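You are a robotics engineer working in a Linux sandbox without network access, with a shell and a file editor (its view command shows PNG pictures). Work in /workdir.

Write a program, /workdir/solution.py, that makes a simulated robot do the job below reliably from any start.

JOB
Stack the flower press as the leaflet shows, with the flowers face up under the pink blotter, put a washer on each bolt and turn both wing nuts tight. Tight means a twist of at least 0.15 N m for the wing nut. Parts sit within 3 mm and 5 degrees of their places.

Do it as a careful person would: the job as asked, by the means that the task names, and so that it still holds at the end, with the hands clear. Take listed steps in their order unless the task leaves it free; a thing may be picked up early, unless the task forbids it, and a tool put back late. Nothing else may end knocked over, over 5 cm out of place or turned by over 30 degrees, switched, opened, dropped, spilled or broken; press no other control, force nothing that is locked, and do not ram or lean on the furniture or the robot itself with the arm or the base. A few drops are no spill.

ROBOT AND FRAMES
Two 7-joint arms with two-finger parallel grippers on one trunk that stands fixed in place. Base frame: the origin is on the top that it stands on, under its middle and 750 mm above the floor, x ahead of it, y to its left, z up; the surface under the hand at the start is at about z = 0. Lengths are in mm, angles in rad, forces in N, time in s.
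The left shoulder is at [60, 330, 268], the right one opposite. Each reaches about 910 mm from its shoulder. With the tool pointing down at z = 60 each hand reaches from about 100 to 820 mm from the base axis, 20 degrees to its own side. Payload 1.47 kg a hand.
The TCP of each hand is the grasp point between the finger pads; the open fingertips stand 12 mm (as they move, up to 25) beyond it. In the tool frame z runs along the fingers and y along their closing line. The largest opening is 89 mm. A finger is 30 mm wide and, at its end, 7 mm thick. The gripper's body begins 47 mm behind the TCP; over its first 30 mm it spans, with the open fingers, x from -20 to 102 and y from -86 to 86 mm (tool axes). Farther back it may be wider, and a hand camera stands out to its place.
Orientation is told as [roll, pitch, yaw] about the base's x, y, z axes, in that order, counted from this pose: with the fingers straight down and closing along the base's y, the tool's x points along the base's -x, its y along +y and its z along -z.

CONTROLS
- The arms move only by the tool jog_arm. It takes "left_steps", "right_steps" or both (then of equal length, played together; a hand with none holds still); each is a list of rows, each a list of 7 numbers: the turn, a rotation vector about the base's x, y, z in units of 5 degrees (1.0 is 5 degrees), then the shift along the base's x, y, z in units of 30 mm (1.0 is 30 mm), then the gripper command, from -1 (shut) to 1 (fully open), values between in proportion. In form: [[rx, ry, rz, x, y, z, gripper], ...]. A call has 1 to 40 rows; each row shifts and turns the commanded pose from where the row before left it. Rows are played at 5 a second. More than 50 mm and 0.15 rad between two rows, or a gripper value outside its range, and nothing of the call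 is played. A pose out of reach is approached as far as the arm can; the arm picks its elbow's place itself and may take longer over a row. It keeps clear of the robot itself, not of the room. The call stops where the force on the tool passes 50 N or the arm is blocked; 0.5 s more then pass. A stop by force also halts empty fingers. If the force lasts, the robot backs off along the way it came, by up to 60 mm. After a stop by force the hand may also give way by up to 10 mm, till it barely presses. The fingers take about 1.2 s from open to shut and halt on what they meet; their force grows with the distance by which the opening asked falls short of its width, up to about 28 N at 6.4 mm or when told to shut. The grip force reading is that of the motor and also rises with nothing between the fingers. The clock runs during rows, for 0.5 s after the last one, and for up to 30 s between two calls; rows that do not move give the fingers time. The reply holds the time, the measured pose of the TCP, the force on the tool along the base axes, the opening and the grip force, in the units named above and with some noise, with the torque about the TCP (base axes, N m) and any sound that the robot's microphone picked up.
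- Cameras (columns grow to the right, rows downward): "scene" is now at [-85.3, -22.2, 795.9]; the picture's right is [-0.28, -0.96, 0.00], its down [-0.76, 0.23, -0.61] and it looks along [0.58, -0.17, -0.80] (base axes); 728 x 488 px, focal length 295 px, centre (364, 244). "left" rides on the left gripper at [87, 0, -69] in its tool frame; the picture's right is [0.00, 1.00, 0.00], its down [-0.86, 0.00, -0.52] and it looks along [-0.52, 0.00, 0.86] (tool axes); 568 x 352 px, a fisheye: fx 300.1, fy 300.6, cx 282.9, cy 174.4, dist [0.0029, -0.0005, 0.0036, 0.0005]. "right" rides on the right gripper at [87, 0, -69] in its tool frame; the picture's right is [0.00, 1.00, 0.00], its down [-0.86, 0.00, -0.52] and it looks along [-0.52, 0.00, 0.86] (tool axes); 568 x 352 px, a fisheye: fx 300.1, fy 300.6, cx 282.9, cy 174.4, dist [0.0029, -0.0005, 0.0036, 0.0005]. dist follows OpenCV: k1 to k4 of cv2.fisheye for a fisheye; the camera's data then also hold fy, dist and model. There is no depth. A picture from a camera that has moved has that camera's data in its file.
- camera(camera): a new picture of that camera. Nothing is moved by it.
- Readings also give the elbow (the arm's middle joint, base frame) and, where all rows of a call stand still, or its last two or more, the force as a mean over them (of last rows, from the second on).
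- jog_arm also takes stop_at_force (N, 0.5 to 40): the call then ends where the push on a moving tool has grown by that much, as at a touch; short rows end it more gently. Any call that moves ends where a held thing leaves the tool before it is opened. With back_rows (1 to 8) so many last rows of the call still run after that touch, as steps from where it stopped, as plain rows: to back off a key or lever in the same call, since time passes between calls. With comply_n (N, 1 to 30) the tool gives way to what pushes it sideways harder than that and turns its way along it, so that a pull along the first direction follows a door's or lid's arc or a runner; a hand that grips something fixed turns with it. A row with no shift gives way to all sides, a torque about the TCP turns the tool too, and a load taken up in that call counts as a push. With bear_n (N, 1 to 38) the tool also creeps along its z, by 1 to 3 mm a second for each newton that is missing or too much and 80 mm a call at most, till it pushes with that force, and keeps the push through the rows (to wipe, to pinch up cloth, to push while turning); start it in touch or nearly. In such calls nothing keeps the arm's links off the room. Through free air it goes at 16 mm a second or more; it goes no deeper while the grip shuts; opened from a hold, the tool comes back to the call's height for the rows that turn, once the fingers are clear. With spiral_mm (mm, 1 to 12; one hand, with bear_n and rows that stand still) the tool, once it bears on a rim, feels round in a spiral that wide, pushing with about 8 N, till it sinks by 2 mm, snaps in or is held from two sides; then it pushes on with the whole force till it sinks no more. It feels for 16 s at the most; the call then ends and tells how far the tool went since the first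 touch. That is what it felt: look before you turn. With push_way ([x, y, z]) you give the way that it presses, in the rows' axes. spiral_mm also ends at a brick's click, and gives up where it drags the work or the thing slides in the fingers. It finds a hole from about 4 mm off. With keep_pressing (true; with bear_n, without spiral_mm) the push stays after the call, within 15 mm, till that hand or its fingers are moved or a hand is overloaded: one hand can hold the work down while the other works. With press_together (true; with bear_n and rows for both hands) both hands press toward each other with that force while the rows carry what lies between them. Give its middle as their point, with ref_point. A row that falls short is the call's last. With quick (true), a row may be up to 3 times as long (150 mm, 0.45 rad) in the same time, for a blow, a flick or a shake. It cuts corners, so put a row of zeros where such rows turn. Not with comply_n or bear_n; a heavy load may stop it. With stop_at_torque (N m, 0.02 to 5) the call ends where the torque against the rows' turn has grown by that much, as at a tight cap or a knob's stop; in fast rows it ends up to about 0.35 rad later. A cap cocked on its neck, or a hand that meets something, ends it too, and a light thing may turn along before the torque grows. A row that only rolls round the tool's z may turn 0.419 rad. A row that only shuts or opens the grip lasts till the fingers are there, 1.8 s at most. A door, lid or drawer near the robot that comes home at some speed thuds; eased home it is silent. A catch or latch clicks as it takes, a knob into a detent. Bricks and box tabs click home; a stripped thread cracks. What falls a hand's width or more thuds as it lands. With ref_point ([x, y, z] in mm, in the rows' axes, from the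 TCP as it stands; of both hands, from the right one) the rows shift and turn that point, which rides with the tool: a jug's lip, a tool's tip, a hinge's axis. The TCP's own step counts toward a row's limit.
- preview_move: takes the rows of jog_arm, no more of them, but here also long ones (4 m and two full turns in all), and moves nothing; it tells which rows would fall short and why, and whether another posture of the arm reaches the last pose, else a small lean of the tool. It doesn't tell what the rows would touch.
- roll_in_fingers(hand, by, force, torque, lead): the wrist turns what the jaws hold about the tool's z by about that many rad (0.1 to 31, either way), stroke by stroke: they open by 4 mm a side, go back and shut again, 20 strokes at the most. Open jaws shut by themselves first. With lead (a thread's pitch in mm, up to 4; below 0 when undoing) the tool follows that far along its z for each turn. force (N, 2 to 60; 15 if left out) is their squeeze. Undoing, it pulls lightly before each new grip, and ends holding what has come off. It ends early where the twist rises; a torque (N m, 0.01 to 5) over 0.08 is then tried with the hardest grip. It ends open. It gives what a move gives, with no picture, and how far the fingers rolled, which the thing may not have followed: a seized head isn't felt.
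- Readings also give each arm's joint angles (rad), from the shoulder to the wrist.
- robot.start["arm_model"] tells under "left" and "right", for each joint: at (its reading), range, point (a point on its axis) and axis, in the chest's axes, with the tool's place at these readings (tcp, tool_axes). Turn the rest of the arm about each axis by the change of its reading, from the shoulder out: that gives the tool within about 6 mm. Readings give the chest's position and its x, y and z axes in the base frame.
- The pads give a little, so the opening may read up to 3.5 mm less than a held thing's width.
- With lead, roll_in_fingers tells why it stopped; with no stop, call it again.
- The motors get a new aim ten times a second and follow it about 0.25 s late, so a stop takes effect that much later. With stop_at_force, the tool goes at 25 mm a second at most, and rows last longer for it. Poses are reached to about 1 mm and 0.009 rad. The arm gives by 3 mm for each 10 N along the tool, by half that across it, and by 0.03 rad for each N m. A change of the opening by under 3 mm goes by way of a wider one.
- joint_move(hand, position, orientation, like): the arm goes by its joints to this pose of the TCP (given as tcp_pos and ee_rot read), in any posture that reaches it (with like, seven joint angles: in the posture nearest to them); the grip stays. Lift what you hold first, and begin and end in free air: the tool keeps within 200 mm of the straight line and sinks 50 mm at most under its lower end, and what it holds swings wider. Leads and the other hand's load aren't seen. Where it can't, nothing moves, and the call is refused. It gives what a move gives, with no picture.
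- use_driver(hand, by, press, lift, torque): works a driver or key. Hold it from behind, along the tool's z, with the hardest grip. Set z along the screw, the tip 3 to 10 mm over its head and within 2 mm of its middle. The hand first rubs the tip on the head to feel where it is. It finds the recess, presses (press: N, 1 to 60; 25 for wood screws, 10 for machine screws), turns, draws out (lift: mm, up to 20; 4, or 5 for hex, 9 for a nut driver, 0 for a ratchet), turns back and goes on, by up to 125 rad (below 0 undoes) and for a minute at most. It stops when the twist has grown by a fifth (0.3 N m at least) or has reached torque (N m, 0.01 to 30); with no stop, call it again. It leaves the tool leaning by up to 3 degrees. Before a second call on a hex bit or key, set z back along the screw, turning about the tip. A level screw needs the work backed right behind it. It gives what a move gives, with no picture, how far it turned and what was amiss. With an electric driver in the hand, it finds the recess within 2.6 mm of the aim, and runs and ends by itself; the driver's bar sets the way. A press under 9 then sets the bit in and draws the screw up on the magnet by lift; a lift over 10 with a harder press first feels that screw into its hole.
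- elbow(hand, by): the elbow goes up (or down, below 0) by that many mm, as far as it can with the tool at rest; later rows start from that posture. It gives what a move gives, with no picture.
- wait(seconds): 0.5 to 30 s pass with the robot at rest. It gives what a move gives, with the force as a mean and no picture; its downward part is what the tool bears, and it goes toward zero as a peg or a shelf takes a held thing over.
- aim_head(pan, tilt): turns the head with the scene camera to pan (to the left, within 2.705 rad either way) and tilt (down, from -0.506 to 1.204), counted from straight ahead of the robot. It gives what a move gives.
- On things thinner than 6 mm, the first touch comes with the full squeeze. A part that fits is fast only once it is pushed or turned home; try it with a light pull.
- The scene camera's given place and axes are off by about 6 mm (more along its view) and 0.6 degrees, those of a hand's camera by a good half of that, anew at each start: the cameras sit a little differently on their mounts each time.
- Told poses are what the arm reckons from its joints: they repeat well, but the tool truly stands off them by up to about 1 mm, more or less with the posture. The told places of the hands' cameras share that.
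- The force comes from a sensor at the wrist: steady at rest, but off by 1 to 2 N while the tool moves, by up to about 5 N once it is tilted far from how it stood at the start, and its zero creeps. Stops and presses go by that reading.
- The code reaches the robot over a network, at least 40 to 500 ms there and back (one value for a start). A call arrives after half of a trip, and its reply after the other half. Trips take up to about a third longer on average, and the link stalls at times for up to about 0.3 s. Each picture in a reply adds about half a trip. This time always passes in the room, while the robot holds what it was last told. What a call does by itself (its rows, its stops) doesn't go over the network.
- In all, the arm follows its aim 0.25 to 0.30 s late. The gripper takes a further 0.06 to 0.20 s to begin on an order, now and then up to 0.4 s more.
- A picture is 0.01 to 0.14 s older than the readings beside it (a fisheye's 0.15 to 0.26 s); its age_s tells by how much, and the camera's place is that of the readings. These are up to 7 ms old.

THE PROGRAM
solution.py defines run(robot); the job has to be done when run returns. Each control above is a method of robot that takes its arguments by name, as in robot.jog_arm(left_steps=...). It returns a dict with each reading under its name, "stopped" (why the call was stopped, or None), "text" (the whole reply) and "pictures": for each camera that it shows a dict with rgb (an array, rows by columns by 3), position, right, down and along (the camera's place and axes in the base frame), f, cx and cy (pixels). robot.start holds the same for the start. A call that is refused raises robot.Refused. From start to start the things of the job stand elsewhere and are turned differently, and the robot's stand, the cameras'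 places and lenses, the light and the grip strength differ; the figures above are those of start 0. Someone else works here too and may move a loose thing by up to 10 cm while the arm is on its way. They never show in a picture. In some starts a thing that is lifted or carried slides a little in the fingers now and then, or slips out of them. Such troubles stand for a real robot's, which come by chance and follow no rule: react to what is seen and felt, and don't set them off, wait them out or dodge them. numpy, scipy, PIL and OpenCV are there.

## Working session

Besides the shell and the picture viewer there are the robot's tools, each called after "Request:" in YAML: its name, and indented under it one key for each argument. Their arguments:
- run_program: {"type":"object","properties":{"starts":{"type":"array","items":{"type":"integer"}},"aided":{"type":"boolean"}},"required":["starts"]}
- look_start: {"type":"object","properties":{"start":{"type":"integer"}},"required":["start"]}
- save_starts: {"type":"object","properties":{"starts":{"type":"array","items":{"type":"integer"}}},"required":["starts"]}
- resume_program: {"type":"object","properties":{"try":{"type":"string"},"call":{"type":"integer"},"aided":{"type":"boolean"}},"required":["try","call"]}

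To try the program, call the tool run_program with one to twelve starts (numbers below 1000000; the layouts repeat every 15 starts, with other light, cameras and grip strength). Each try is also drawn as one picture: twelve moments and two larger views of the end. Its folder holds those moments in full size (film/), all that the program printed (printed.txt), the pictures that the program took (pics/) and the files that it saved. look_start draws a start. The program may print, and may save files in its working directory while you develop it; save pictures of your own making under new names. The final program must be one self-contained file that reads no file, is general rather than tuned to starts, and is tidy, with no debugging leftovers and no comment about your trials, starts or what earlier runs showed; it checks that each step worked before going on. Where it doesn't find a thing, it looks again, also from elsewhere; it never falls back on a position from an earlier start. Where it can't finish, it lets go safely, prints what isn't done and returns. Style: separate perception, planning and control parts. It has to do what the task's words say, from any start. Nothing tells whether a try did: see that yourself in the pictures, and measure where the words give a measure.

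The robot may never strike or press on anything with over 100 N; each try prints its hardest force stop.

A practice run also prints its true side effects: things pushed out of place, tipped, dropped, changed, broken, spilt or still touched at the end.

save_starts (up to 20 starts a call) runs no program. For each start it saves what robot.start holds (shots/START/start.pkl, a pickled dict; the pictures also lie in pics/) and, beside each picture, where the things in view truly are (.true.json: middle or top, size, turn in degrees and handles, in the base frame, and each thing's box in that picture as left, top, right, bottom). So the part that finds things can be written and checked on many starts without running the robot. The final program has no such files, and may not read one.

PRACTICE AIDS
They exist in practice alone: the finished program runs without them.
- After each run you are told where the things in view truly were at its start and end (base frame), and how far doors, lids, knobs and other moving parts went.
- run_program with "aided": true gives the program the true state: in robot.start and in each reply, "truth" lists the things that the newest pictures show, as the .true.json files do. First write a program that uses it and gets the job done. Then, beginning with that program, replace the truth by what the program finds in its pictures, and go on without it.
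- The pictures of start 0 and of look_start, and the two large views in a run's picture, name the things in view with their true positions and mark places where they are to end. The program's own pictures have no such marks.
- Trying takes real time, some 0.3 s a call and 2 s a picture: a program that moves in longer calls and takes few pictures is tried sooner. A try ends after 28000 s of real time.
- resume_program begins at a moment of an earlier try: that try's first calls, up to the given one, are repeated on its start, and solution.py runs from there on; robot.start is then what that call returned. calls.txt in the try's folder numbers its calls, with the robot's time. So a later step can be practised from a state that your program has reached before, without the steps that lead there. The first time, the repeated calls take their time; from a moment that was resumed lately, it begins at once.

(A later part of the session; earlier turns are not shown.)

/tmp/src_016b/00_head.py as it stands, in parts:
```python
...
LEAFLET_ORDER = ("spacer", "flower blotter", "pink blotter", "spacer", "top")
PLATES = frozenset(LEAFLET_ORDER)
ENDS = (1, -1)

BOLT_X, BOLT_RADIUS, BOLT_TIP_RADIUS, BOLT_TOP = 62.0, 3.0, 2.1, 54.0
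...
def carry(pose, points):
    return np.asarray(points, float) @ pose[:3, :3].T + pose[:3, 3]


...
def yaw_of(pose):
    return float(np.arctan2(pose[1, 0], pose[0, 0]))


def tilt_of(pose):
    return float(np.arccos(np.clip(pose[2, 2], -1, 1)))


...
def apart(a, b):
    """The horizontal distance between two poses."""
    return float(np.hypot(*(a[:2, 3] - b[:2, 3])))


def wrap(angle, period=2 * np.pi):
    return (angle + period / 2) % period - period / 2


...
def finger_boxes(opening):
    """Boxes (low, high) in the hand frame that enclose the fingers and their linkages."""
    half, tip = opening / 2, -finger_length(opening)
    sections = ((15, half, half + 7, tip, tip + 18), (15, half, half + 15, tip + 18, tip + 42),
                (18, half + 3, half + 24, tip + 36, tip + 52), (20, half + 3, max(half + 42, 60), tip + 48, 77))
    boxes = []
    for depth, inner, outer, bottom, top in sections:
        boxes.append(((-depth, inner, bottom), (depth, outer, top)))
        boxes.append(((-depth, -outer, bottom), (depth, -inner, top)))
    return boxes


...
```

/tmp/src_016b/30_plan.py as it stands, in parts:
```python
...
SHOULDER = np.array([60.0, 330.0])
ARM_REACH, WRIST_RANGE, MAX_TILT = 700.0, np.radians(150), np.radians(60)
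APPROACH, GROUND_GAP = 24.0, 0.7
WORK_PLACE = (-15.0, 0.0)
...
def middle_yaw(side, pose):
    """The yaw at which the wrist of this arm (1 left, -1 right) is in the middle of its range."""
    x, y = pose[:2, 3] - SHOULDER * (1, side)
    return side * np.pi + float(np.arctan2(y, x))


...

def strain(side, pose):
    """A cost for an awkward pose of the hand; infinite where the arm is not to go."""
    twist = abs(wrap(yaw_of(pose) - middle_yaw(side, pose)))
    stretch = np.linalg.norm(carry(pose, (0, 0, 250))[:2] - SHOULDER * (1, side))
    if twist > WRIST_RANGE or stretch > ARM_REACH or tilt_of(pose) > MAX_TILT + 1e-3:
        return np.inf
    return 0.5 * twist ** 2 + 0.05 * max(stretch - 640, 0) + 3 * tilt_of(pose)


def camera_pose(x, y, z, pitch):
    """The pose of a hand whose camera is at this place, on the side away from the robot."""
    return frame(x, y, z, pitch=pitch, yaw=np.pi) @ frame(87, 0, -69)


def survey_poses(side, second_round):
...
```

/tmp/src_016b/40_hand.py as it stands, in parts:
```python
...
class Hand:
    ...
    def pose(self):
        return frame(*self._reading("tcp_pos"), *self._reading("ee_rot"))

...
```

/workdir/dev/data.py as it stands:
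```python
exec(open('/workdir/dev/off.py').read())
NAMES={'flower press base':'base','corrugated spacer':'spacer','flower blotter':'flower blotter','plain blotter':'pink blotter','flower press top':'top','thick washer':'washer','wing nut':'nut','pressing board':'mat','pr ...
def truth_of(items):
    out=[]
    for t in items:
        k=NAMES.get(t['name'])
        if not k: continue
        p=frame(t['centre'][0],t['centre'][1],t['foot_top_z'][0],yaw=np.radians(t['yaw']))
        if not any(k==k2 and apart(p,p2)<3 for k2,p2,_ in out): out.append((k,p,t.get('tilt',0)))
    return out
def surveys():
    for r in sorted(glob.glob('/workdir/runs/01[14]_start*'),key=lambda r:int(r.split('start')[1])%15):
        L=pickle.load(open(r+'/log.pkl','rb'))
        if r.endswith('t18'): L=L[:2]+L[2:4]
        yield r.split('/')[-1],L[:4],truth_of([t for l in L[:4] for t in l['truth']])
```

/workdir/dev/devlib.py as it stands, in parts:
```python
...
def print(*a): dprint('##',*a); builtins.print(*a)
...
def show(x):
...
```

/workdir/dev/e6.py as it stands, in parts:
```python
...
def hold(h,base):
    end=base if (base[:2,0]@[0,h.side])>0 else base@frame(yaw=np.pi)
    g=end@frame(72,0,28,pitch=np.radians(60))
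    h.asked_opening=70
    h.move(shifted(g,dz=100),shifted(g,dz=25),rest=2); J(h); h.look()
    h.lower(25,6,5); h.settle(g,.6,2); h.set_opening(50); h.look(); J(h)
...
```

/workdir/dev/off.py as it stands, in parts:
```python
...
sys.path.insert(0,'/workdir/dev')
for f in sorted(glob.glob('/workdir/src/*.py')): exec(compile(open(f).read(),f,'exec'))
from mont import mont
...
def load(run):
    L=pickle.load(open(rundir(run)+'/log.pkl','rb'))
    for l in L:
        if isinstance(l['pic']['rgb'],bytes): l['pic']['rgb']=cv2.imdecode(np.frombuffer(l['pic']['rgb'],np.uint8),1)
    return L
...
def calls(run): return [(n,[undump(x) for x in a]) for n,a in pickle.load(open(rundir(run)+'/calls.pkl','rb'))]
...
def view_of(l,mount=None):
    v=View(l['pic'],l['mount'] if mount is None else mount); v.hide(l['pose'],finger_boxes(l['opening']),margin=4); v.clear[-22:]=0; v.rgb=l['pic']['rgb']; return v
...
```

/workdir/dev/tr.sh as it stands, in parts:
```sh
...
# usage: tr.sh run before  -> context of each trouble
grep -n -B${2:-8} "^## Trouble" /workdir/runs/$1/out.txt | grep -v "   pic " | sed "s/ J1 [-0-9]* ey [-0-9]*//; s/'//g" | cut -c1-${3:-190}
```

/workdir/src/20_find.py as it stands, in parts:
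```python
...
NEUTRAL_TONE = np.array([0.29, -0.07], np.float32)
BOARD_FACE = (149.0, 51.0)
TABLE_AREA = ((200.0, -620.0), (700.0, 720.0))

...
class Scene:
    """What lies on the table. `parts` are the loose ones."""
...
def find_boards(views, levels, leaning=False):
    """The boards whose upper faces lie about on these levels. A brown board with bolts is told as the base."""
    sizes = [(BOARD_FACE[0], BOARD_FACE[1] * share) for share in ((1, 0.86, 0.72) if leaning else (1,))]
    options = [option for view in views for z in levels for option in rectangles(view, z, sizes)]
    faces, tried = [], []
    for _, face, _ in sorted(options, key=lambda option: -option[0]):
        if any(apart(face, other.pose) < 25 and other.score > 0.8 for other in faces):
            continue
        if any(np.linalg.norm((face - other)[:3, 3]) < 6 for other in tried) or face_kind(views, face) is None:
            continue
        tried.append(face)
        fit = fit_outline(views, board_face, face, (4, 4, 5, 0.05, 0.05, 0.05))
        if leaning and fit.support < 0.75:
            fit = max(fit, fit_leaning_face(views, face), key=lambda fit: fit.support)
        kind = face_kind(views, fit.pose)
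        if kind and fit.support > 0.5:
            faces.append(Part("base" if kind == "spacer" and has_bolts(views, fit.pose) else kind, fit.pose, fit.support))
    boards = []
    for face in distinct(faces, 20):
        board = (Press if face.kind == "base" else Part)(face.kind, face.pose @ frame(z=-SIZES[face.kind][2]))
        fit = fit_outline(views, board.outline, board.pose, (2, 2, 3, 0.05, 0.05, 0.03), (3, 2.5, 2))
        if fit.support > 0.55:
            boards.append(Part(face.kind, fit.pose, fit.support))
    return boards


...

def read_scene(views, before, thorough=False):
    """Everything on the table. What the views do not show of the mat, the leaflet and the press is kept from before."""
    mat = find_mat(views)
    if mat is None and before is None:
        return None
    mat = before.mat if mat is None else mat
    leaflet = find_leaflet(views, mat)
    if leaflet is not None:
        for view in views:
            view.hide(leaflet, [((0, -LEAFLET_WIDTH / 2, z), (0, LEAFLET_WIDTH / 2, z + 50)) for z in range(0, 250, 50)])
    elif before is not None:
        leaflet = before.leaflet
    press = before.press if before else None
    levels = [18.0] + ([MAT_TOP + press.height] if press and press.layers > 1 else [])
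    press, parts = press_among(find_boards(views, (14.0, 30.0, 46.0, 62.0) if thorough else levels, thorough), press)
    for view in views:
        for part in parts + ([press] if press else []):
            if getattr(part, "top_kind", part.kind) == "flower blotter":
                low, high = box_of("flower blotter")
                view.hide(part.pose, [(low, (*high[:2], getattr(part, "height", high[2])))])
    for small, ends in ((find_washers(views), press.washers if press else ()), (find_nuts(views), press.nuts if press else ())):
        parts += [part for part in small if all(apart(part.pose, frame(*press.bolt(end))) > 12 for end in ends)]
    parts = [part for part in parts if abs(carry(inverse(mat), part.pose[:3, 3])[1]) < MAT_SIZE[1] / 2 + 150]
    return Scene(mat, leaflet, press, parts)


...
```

```bash
cd /workdir && cat > dev/t16.py <<'EOF'
exec(open('/workdir/dev/data.py').read())
import time
# usage: run call thorough
for spec in sys.argv[1:]:
    run,i,th=spec.split(':'); L=load(run); n,a=calls(run)[int(i)]
    vs=[view_of(L[k]) for k in a[0]]; t=time.time()
    r=read_scene(vs,a[1],th=='1')
    print(spec,n,len(vs),'%.1f s'%(time.time()-t)); print('   ',show(r))
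    T=truth_of([t for k in a[0] for t in (L[k]['truth'] or [])])
    print('    truth',[(k,np.round(p[:3,3]).tolist(),t) for k,p,t in T if k in('base','spacer')])
EOF
grep -n "read_scene" runs/016_start0/out.txt runs/016_start7/out.txt | cut -c1-60; python dev/t16.py 016_start0:3:0 016_start0:4:1 016_start7:3:0 016_start7:4:1
```

```text
runs/016_start0/out.txt:10: > read_scene #0 mat (453.7 24.5 
runs/016_start0/out.txt:62: > read_scene #3 mat (450.6 25.9 
runs/016_start0/out.txt:92: > read_scene #4 mat (450.6 27.0 
runs/016_start0/out.txt:114: > read_scene #5 mat (450.8 25.8
runs/016_start0/out.txt:134: > read_scene #6 mat (450.6 26.2
runs/016_start0/out.txt:163: > read_scene #7 mat (450.7 26.8
runs/016_start0/out.txt:245: > read_scene #21 mat (450.5 25.
runs/016_start0/out.txt:282: > read_scene #26 mat (450.6 26.
runs/016_start0/out.txt:321: > read_scene #31 mat (450.6 25.
runs/016_start0/out.txt:478: > read_scene #61 mat (450.7 26.
runs/016_start0/out.txt:510: > read_scene #66 mat (450.8 26.
runs/016_start0/out.txt:541: > read_scene #71 mat (450.7 26.
runs/016_start0/out.txt:573: > read_scene #76 mat (450.7 26.
runs/016_start0/out.txt:604: > read_scene #81 mat (450.6 27.
runs/016_start0/out.txt:636: > read_scene #86 mat (450.6 26.
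runs/016_start0/out.txt:667: > read_scene #91 mat (450.5 27.
runs/016_start7/out.txt:10: > read_scene #0 mat (454.5 -39.0
runs/016_start7/out.txt:63: > read_scene #3 mat (449.9 -39.8
runs/016_start7/out.txt:91: > read_scene #4 mat (450.1 -40.0
runs/016_start7/out.txt:112: > read_scene #5 mat (449.9 -39.
runs/016_start7/out.txt:131: > read_scene #6 mat (450.1 -40.
runs/016_start7/out.txt:159: > read_scene #7 mat (450.0 -40.
runs/016_start7/out.txt:180: > read_scene #8 mat (450.1 -40.
runs/016_start7/out.txt:199: > read_scene #9 mat (450.1 -40.
runs/016_start7/out.txt:227: > read_scene #10 mat (450.1 -40
runs/016_start7/out.txt:247: > read_scene #11 mat (450.0 -40
runs/016_start7/out.txt:266: > read_scene #12 mat (450.0 -39
runs/016_start7/out.txt:294: > read_scene #13 mat (450.1 -40
runs/016_start7/out.txt:315: > read_scene #14 mat (450.0 -40
runs/016_start7/out.txt:334: > read_scene #15 mat (450.1 -40
runs/016_start7/out.txt:362: > read_scene #16 mat (450.1 -40
runs/016_start7/out.txt:383: > read_scene #17 mat (450.1 -40
runs/016_start7/out.txt:402: > read_scene #18 mat (449.9 -40
runs/016_start7/out.txt:430: > read_scene #19 mat (449.9 -40
runs/016_start7/out.txt:451: > read_scene #20 mat (449.9 -40
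runs/016_start7/out.txt:470: > read_scene #21 mat (450.0 -40
runs/016_start7/out.txt:498: > read_scene #22 mat (450.0 -40
016_start0:3:0 read_scene 4 5.8 s
    mat (450.6 25.9 -0.0 | -0.0 -0.0 -0.8) leaf (269.6 60.0 0.0 | 0.0 -27.0 0.0)
      PRESS (344.9 53.0 9.8 | -0.1 -0.5 103.3) L0 w[] n[] s1.00
      spacer (362.1 -166.9 16.6 | 0.5 -0.6 88.9) s0.98
      pink blotter (453.5 220.9 16.7 | 0.5 0.0 89.2) s0.97
      spacer (533.8 -169.6 16.5 | -0.1 -0.5 89.2) s0.99
      flower blotter (367.9 222.1 16.9 | 0.7 -0.2 89.0) s0.98
      top (447.9 -168.3 17.0 | 0.5 -0.2 89.1) s0.98
      flower blotter (363.4 249.4 5.3 | 4.9 8.3 92.9) s0.57
      washer (519.9 -24.7 16.5 | -3.7 -1.0 0.0) s0.95
      washer (521.3 74.8 16.3 | -5.9 -0.1 0.0) s0.88
      washer (648.5 175.7 8.8 | -19.8 -2.8 0.5) s0.54
      nut (553.9 237.0 6.0 | 0.0 0.0 150.0) s0.77
      nut (628.8 97.4 -1.0 | 0.0 0.0 0.0) s0.79
    truth [('base', [344.0, 52.0, 8.0], 0), ('spacer', [534.0, -170.0, 16.0], 0), ('spacer', [362.0, -168.0, 16.0], 0)]
016_start0:4:1 read_scene 8 126.1 s
    mat (450.6 27.0 -0.0 | -0.0 -0.0 -0.9) leaf (267.6 58.0 0.0 | 0.0 -27.0 0.0)
      PRESS (344.6 52.9 9.7 | -0.4 -0.1 103.6) L0 w[] n[] s1.00
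      spacer (362.0 -166.9 16.7 | 0.4 -0.4 89.0) s0.97
      pink blotter (453.3 220.9 16.3 | 0.1 0.1 89.2) s0.96
      spacer (533.6 -169.6 16.5 | 0.2 -0.4 89.2) s0.97
      flower blotter (367.5 222.1 16.4 | 0.9 0.1 89.2) s0.96
      top (447.7 -168.2 16.8 | 0.3 -0.3 89.1) s0.97
      flower blotter (362.9 248.5 3.2 | 5.8 10.6 93.5) s0.59
      washer (521.1 74.9 16.1 | -1.8 0.5 -0.0) s0.94
      washer (519.7 -24.9 16.3 | -2.4 -0.0 0.0) s0.94
      nut (553.9 237.0 5.0 | 0.0 0.0 150.0) s0.76
      nut (626.7 98.5 0.3 | 15.7 8.9 1.2) s0.78
    truth [('base', [344.0, 52.0, 8.0], 0), ('spacer', [534.0, -170.0, 16.0], 0), ('spacer', [362.0, -168.0, 16.0], 0)]
016_start7:3:0 read_scene 4 5.1 s
    mat (449.9 -39.8 -0.0 | -0.0 0.0 0.0) leaf (268.9 -40.0 0.0 | 0.0 -27.0 0.0)
      PRESS (360.9 -115.1 8.6 | 0.1 1.2 176.5) L0 w[] n[] s1.00
      pink blotter (450.0 154.7 16.4 | -0.0 0.0 90.1) s0.99
      flower blotter (364.0 154.6 16.6 | 1.0 -0.1 89.9) s0.98
      spacer (535.9 -234.7 16.6 | 0.9 0.0 90.0) s1.00
      spacer (364.6 -234.8 16.8 | -0.6 -0.0 90.1) s1.00
      top (450.1 -234.7 16.7 | 0.1 -0.2 90.0) s0.96
      washer (520.1 -90.0 15.9 | -1.9 -1.4 0.0) s0.98
      washer (519.9 9.8 15.8 | -2.8 1.8 -0.0) s0.89
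      nut (559.9 -120.0 6.0 | 0.0 0.0 105.0) s0.73
      nut (527.9 70.0 6.0 | 0.0 0.0 75.0) s0.69
    truth [('base', [360.0, -115.0, 5.0], 1), ('spacer', [536.0, -235.0, 16.0], 0), ('spacer', [364.0, -235.0, 16.0], 0)]
016_start7:4:1 read_scene 8 122.5 s
    mat (450.1 -40.0 -0.0 | -0.0 -0.0 0.1) leaf (267.1 -42.0 0.0 | 0.0 -27.0 0.0)
      PRESS (360.9 -115.3 8.4 | 0.0 1.0 176.5) L0 w[] n[] s1.00
      flower blotter (364.1 154.5 16.4 | 0.6 -0.1 90.0) s0.97
      spacer (364.3 -235.1 16.5 | -0.4 -0.0 90.1) s0.99
      pink blotter (450.0 154.7 16.3 | 0.3 0.1 90.0) s0.94
      spacer (535.8 -234.9 16.4 | 0.4 -0.0 90.1) s1.00
      top (449.9 -234.9 16.5 | 0.3 -0.0 90.1) s0.97
      washer (520.0 -90.2 15.6 | -2.0 0.6 -0.0) s0.96
      washer (520.1 9.8 15.6 | -2.1 0.5 -0.0) s0.92
      nut (528.1 69.7 6.0 | 0.0 0.0 75.0) s0.73
      nut (560.3 -120.2 6.0 | 0.0 0.0 105.0) s0.74
    truth [('base', [360.0, -115.0, 5.0], 1), ('spacer', [536.0, -235.0, 16.0], 0), ('spacer', [364.0, -235.0, 16.0], 0)]
```

```bash
cd /workdir && cat > /tmp/sub.py <<'EOF'
def sub(path, old, new, count=1):
    path='/workdir/src/'+path
    s=open(path).read()
    assert s.count(old)>=1, (path, old[:70])
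    open(path,'w').write(s.replace(old,new,count))
def between(path, start, end, new):
    path='/workdir/src/'+path
    s=open(path).read()
    i=s.index(start); j=s.index(end,i) if end else len(s)
    open(path,'w').write(s[:i]+new+s[j:])
H,C,F,P,A,J='00_head.py 10_camera.py 20_find.py 30_plan.py 40_hand.py 50_job.py'.split()
EOF
python - <<'EOF'
exec(open('/tmp/sub.py').read())
sub(H,"(18, half + 3, half + 24, tip + 36, tip + 52), (20, half + 3, max(half + 42, 60), tip + 48, 77))",
      "(21, half + 3, half + 24, tip + 36, tip + 52), (24, half + 3, max(half + 42, 60), tip + 48, 77))")
sub(H,'''PLATES = frozenset(LEAFLET_ORDER)
''','''PLATES = frozenset(LEAFLET_ORDER)
KIT = LEAFLET_ORDER + ("washer", "washer", "nut", "nut")
''')
sub(F,'''        if any(apart(face, other.pose) < 25 and other.score > 0.8 for other in faces):
            continue
''','''        if len(tried) >= MAX_FACES or any(apart(face, other.pose) < 25 and other.score > 0.8 for other in faces):
            continue
''')
sub(F,'''BOARD_FACE = (149.0, 51.0)
''','''BOARD_FACE, MAX_FACES = (149.0, 51.0), 45
''')
sub(F,'''def read_scene(views''','''def without_surplus(parts, press):
    """The parts less the doubtful ones that the kit cannot hold."""
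    built_in = LEAFLET_ORDER[:press.layers] + ("washer",) * len(press.washers) + ("nut",) * len(press.nuts) if press else ()
    kept = []
    for part in sorted(parts, key=lambda part: -part.score):
        count = built_in.count(part.kind) + sum(other.kind == part.kind for other in kept)
        if part.score > 0.75 or count < KIT.count(part.kind):
            kept.append(part)
    return kept


def read_scene(views''')
sub(F,"    return Scene(mat, leaflet, press, parts)\n","    return Scene(mat, leaflet, press, without_surplus(parts, press))\n")

between(P,'def strain(','def camera_pose(','''def strain(side, pose):
    """A cost for an awkward pose of the hand; infinite where the arm is not to go."""
    twist = abs(wrap(yaw_of(pose) - middle_yaw(side, pose)))
    wrist = carry(pose, (0, 0, 250))[:2]
    outward = wrist - SHOULDER * (1, side)
    stretch = np.linalg.norm(outward)
    if twist > WRIST_RANGE or stretch > ARM_REACH or tilt_of(pose) > MAX_TILT + 1e-3 or abs(wrist[1]) > WRIST_SPREAD:
        return np.inf
    if -pose[:2, 2] @ outward / stretch > np.sin(MAX_INWARD_LEAN):
        return np.inf
    return 0.5 * twist ** 2 + 0.05 * max(stretch - 640, 0) + 3 * tilt_of(pose)


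''')
sub(P,'''ARM_REACH, WRIST_RANGE, MAX_TILT = 700.0, np.radians(150), np.radians(60)
''','''ARM_REACH, WRIST_SPREAD = 700.0, 480.0
WRIST_RANGE, MAX_TILT, MAX_INWARD_LEAN = np.radians([150, 60, 32])
''')
EOF
grep -n "set_opening, close_on" runs/016_start*/out.txt | sed 's/.*) w/w/; s/ F.*//' | sort | uniq -c | sort -k2 | awk '{printf "%s ",$2}'
```

```text
(no output)
```

```bash
cd /workdir && grep -h "set_opening', 'close_on" runs/016_start*/out.txt | sed 's/.*) w/w/; s/ F.*//' | sort -t/ -k2 -n | tr '\n' ' '; echo; sed -n 170,330p runs/016_start0/out.txt | grep -v "   pic " | sed "s/ J1 [-0-9]* ey [-0-9]*//; s/'//g" | cut -c1-170 | grep -v "views_from_above\|park\]\|close_views" | head -90
```

```text
w18.0/13.5 w18.0/13.5 w18.0/13.5 w18.0/13.5 w18.0/13.5 w18.0/13.5 w18.0/13.5 w18.0/13.5 w15.1/15.5 w22.9/22.8 w31.5/26.0 w31.5/26.0 w31.5/26.0 w31.6/26.0 w31.9/26.0 w31.9/26.0 w31.9/26.0 w32.0/26.0 w32.0/26.0 w32.1/26.0 w32.1/26.0 w32.1/26.0 w51.8/45.0 w51.9/45.0 w51.9/45.0 w51.9/45.0 w51.9/45.0 w52.0/45.0 w52.0/45.0 w52.0/45.0 w52.0/45.0 w49.9/45.5 w49.9/45.5 w49.9/45.5 w49.9/45.5 w49.9/45.5 w49.9/45.5 w49.9/45.5 w49.9/45.5 w50.0/45.5 w50.0/45.5 w50.0/45.5 w50.0/45.5 w50.0/45.5 w50.0/45.5 w50.0/45.5 w50.0/45.5 w50.1/45.5 w50.1/45.5 w50.1/45.5 w50.1/45.5 
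      washer (519.8 -24.8 16.5 | -2.8 -0.1 0.0) s0.95
      washer (521.2 75.0 16.2 | -2.8 -1.5 0.0) s0.93
      nut (554.2 237.0 5.0 | 0.0 0.0 150.0) s0.76
      nut (628.4 97.0 -1.0 | 0.0 0.0 0.0) s0.77 cpu 9.6
 > fit_part #8 PRESS (343.9 52.3 7.9 | 0.0 0.0 103.8) L0 w[] n[] s0.75 cpu 0.1
 > plan_grasps #9 [[0.63, grasp (0.0 -0.0 24.5 | 0.0 0.0 -0.0) w52 o65 g0 sq1], [2.63, grasp (0.0 -0.0 24.5 | 0.0 0.0 -0.0) w52 o61 g0 sq1], [3.16, grasp (12.0 0.0 24.5 |
 > plan_grasps #10 [[0.86, grasp (0.0 -0.0 24.5 | 0.0 0.0 180.0) w52 o65 g0 sq1], [2.86, grasp (0.0 -0.0 24.5 | 0.0 0.0 180.0) w52 o61 g0 sq1], [3.03, grasp (0.0 -0.0 24.
   . 209 l n14 (344.0 52.8 57.2 | -0.1 0.0 104.0) w64.6/65.0 F[0.1, -0.2, -0.1] Tz0.00 [pick_up, place_base]   
   . 210 l n1 (344.0 52.7 57.3 | -0.1 0.0 104.1) w64.6/65.0 F[-0.1, -0.2, -0.1] Tz0.01 [settle, close_on]   
   . 210 l n1 (343.7 51.5 56.0 | -0.1 0.0 103.6) w64.6/65.0 F[-0.5, -0.2, 0.2] Tz0.01 [settle, close_on]   
   . 211 l n1 (343.1 52.7 56.3 | -0.1 0.0 103.6) w64.6/65.0 F[-0.2, -0.4, -0.4] Tz0.00 [settle, close_on]   
   . 214 l n9 (343.3 52.6 31.9 | -0.1 0.0 103.6) w64.6/65.0 F[-0.1, -0.3, -0.1] Tz0.00 [advance, close_on] {stop_at_force: 4.0}  
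   . 216 l n2 (343.5 52.6 32.1 | -0.1 0.0 103.6) w51.8/45.0 F[-0.1, -0.2, 0.4] Tz0.01 [set_opening, close_on]   
   . 217 l n4 (342.7 51.9 42.4 | -0.1 0.0 103.6) w51.8/45.0 F[-0.4, -0.4, -1.3] Tz0.00 [lift, close_on]   
 > plan_put_downs #11 [[0.42, (435.7 27.4 32.2 | -0.1 0.0 89.0)], [0.61, (430.7 27.5 32.2 | -0.1 0.0 89.0)], [0.63, (440.7 27.3 32.2 | -0.1 0.0 89.0)]] cpu 0.4
   . 220 l n8 (436.1 27.7 42.5 | -0.3 0.2 89.4) w51.8/45.0 F[-0.4, -0.4, -1.1] Tz0.00 [put_down, place_base]   
   . 223 l n10 (436.2 27.4 32.3 | -0.3 0.0 89.5) w51.8/45.0 F[-0.2, -0.3, 0.3] Tz0.01 [advance, put_down] {stop_at_force: 3.0} stopped in row 10 (left hand): the force on
   . 224 l n2 (436.1 27.4 32.3 | -0.3 0.0 89.4) w61.1/61.8 F[-0.2, -0.2, 0.0] Tz0.01 [set_opening, release]   
   . 226 l n3 (435.7 27.7 56.5 | -0.3 0.0 89.4) w61.1/61.8 F[0.1, 0.1, -0.5] Tz0.00 [put_down, place_base]   
 > read_press #12 PRESS (435.5 27.0 7.6 | 0.4 0.3 89.7) L0 w[] n[] s0.74 cpu 0.2
===== layer 1, the spacer t 231.8 real 277
 > fit_part #13 spacer (362.1 -167.2 16.5 | 0.0 0.0 89.1) s0.97 cpu 0.1
 > plan_grasps #14 [[0.16, grasp (0.0 0.0 17.4 | -0.0 0.0 -0.0) w50 o63 g0 sq1], [2.16, grasp (0.0 0.0 17.4 | -0.0 0.0 -0.0) w50 o59 g0 sq1], [3.15, grasp (-12.0 0.0 17.4
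 > plan_grasps #15 [[0.56, grasp (0.0 0.0 17.4 | 0.0 0.0 180.0) w50 o63 g0 sq1], [2.17, grasp (0.0 0.0 17.4 | -0.0 0.0 -0.0) w50 o63 g0 sq1], [2.56, grasp (0.0 0.0 17.4 |
   . 245 r n16 (362.4 -168.0 58.4 | 0.1 -0.1 -90.9) w63.4/63.0 F[-0.1, 0.1, -0.3] Tz0.00 [pick_up, fetch]   
   . 246 r n1 (361.6 -166.2 58.4 | 0.1 -0.1 -90.9) w63.4/63.0 F[0.2, 0.0, -0.3] Tz-0.01 [settle, close_on]   
   . 247 r n1 (361.7 -166.5 57.1 | 0.1 -0.1 -91.0) w63.4/63.0 F[-0.1, 0.0, -0.5] Tz0.00 [settle, close_on]   
   . 247 r n1 (362.5 -167.8 58.1 | 0.1 -0.1 -91.0) w63.4/63.0 F[0.2, -0.1, -0.5] Tz0.00 [settle, close_on]   
   . 250 r n9 (362.0 -167.7 34.2 | 0.1 -0.1 -90.9) w63.4/63.0 F[0.2, 0.2, -0.5] Tz-0.01 [advance, close_on] {stop_at_force: 4.0}  
   . 252 r n2 (362.0 -167.7 34.2 | 0.0 -0.1 -90.9) w49.9/45.5 F[0.2, 0.3, -0.1] Tz0.00 [set_opening, close_on]   
   . 253 r n4 (362.0 -167.6 43.9 | 0.1 -0.1 -90.9) w49.9/45.5 F[0.3, 0.0, -0.7] Tz-0.01 [lift, close_on]   
   . 254 r n2 (361.8 -168.0 69.1 | 0.1 -0.1 -90.9) w49.9/45.5 F[0.3, -0.2, -0.3] Tz-0.01 [lift, fetch]   
 > fit_held #16 spacer (362.0 -167.3 50.7 | -0.0 0.0 89.0) s0.85 cpu 0.0
   . 257 r n11 (481.2 39.1 93.9 | 0.2 0.2 -90.0) w49.9/45.5 F[0.4, -0.2, -0.3] Tz0.00 [travel, sight_bolts]   
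 > fit_held #17 spacer (481.4 39.5 76.1 | 0.0 0.0 89.9) s0.84 cpu 0.0
   . 260 r n9 (390.4 -84.5 94.3 | 0.3 -0.1 -90.1) w49.9/45.5 F[0.2, 0.1, -0.2] Tz0.00 [travel, sight_bolts]   
 > fit_held #18 spacer (390.4 -84.3 69.5 | -0.0 0.0 89.7) s0.86 cpu 1.0
 > fit_bolts #19 (436.2 28.2 8.0 | 0.0 0.0 89.3) cpu 0.0
   . 263 r n10 (419.0 -13.5 95.8 | 0.1 -0.1 -90.1) w43.2/45.5 F[-0.2, 0.3, -0.6] Tz-0.01 [thread, lay_on_stack]  stopped in row 6 (right hand): the held thing left the to
## Trouble with layer 1, the spacer: the spacer slipped out of the fingers.
   . 264 r n3 (419.3 -14.3 130.7 | 0.2 -0.1 -90.3) w45.1/45.5 F[0.1, 0.1, -0.4] Tz0.00 [lift, let_go]   
 > read_press #20 PRESS (435.7 27.2 7.7 | 0.2 0.2 89.6) L0 w[] n[] s0.66 cpu 0.2
 > read_scene #21 mat (450.5 25.9 -0.0 | 0.0 -0.0 -0.8) leaf (267.5 58.0 0.0 | 0.0 -27.0 0.0)
      PRESS (436.5 27.8 9.9 | -0.2 -0.2 89.6) L0 w[] n[] s0.66
      spacer (533.7 -169.6 16.6 | -0.0 -0.4 89.3) s1.00
      pink blotter (453.3 220.9 17.0 | 0.3 -0.1 89.1) s0.97
      flower blotter (367.8 222.2 17.0 | 0.8 -0.2 89.1) s0.95
      top (447.8 -168.3 17.0 | 0.6 -0.2 89.2) s0.93
      spacer (400.3 -30.4 20.4 | -20.0 2.2 100.6) s0.93
      washer (519.7 -24.7 16.4 | -3.3 -1.3 0.0) s0.98
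      washer (521.1 74.9 16.3 | -3.4 -0.8 0.0) s0.89
      nut (554.3 236.3 7.0 | 0.0 0.0 150.0) s0.78
      nut (625.0 97.4 0.3 | 0.0 18.0 0.0) s0.78 cpu 5.2
 > fit_part #22 spacer (399.9 -30.8 19.3 | -19.7 2.1 100.5) s0.93 cpu 0.1
 > plan_grasps #23 [[12.06, grasp (11.2 -0.0 23.6 | -0.0 -2.2 -0.0) w50 o63 g1 sq1], [12.66, grasp (12.0 0.0 24.2 | -0.0 0.0 -0.0) w50 o63 g1 sq1], [14.06, grasp (11.2 -0
 > plan_grasps #24 [[12.42, grasp (11.2 -0.0 23.6 | 0.0 2.2 180.0) w50 o63 g1 sq1], [13.00, grasp (12.0 0.0 24.2 | 0.0 0.0 180.0) w50 o63 g1 sq1], [14.16, grasp (11.2 -0.
   . 305 r n21 (382.7 -21.8 63.0 | 19.9 -0.2 -79.0) w63.4/63.0 F[0.1, 0.0, -0.4] Tz-0.04 [pick_up, fetch]   
## Trouble with layer 1, the spacer: the spacer has moved.
   . 306 r n5 (383.0 -21.3 129.8 | 20.0 -0.1 -78.9) w63.4/63.0 F[0.2, 0.0, -0.4] Tz-0.03 [lift, let_go]   
 > read_press #25 PRESS (435.8 27.0 7.8 | 0.1 0.3 89.7) L0 w[] n[] s0.79 cpu 0.2
 > read_scene #26 mat (450.6 26.4 -0.0 | -0.0 -0.0 -0.8) leaf (267.6 58.0 0.0 | 0.0 -27.0 0.0)
      PRESS (436.4 27.9 9.7 | 0.1 -0.1 89.6) L0 w[] n[] s0.79
      pink blotter (453.4 221.2 16.5 | 1.0 -0.2 89.1) s0.96
      spacer (533.8 -169.6 16.3 | -0.2 -0.3 89.2) s0.99
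      spacer (370.0 -33.3 8.9 | -0.2 -0.0 92.1) s1.00
      top (447.9 -168.2 16.9 | 0.8 -0.0 89.1) s0.96
      flower blotter (367.9 222.5 16.9 | 0.9 -0.2 89.0) s0.95
      washer (519.8 -24.7 16.0 | -5.0 -0.2 0.0) s0.98
      washer (521.2 74.9 15.8 | -5.3 1.5 -0.1) s0.92
      nut (554.7 237.5 5.0 | 0.0 0.0 150.0) s0.78
      nut (625.9 97.8 -0.7 | 0.0 18.0 0.0) s0.78 cpu 4.5
 > fit_part #27 spacer (369.6 -33.7 8.3 | -0.0 0.0 92.0) s0.99 cpu 0.1
 > plan_grasps #28 [[16.59, grasp (24.0 0.0 23.3 | 0.0 0.0 0.0) w50 o59 g1 sq1], [16.67, grasp (24.0 0.0 23.4 | 0.0 0.0 0.0) w50 o59 g0 sq1], [18.93, grasp (24.0 0.0 23.3
 > plan_grasps #29 [[16.67, grasp (24.0 0.0 23.3 | 0.0 0.0 180.0) w50 o59 g1 sq1], [16.74, grasp (24.0 0.0 23.4 | 0.0 0.0 180.0) w50 o59 g0 sq1], [19.01, grasp (24.0 0.0 
   . 347 r n17 (369.4 -9.5 56.1 | -0.0 -0.1 -88.0) w58.9/59.0 F[0.2, 0.2, -0.2] Tz0.00 [pick_up, fetch]   
   . 348 r n1 (368.1 -10.2 55.3 | -0.0 -0.1 -88.0) w58.9/59.0 F[0.4, 0.1, -0.2] Tz0.00 [settle, close_on]   
   . 350 r n7 (368.5 -10.4 35.5 | 0.1 -0.1 -88.0) w58.9/59.0 F[0.2, 0.3, 0.3] Tz0.00 [advance, close_on] {stop_at_force: 4.0} stopped in row 7 (right hand): the force on 
## Trouble with layer 1, the spacer: a finger met something on its way to the spacer.
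   . 352 r n7 (368.0 -10.6 129.8 | -0.0 -0.1 -88.0) w58.9/59.0 F[0.1, 0.0, -0.5] Tz-0.01 [lift, let_go]   
 > read_press #30 PRESS (435.8 27.2 7.7 | 0.2 0.2 89.6) L0 w[] n[] s0.79 cpu 0.2
 > read_scene #31 mat (450.6 25.9 -0.0 | -0.0 -0.0 -0.8) leaf (267.6 58.0 0.0 | 0.0 -27.0 0.0)
      PRESS (436.5 27.6 10.1 | 0.1 -0.1 89.5) L0 w[] n[] s0.79
      pink blotter (453.5 220.8 16.7 | 0.5 -0.0 89.2) s0.99
      spacer (533.6 -169.5 16.9 | 0.2 -0.5 89.2) s1.00
      top (447.8 -168.3 17.2 | 0.7 -0.3 89.1) s0.99
      flower blotter (367.9 222.1 17.0 | 1.0 -0.1 89.1) s0.95
      washer (519.8 -24.7 16.8 | -2.4 -1.9 0.0) s1.00
      washer (521.2 74.6 16.5 | -5.6 -1.5 0.1) s0.91
      nut (554.5 237.0 5.0 | 0.0 0.0 150.0) s0.76
      nut (628.3 97.1 -0.0 | 0.0 0.0 0.0) s0.82 cpu 4.2
```

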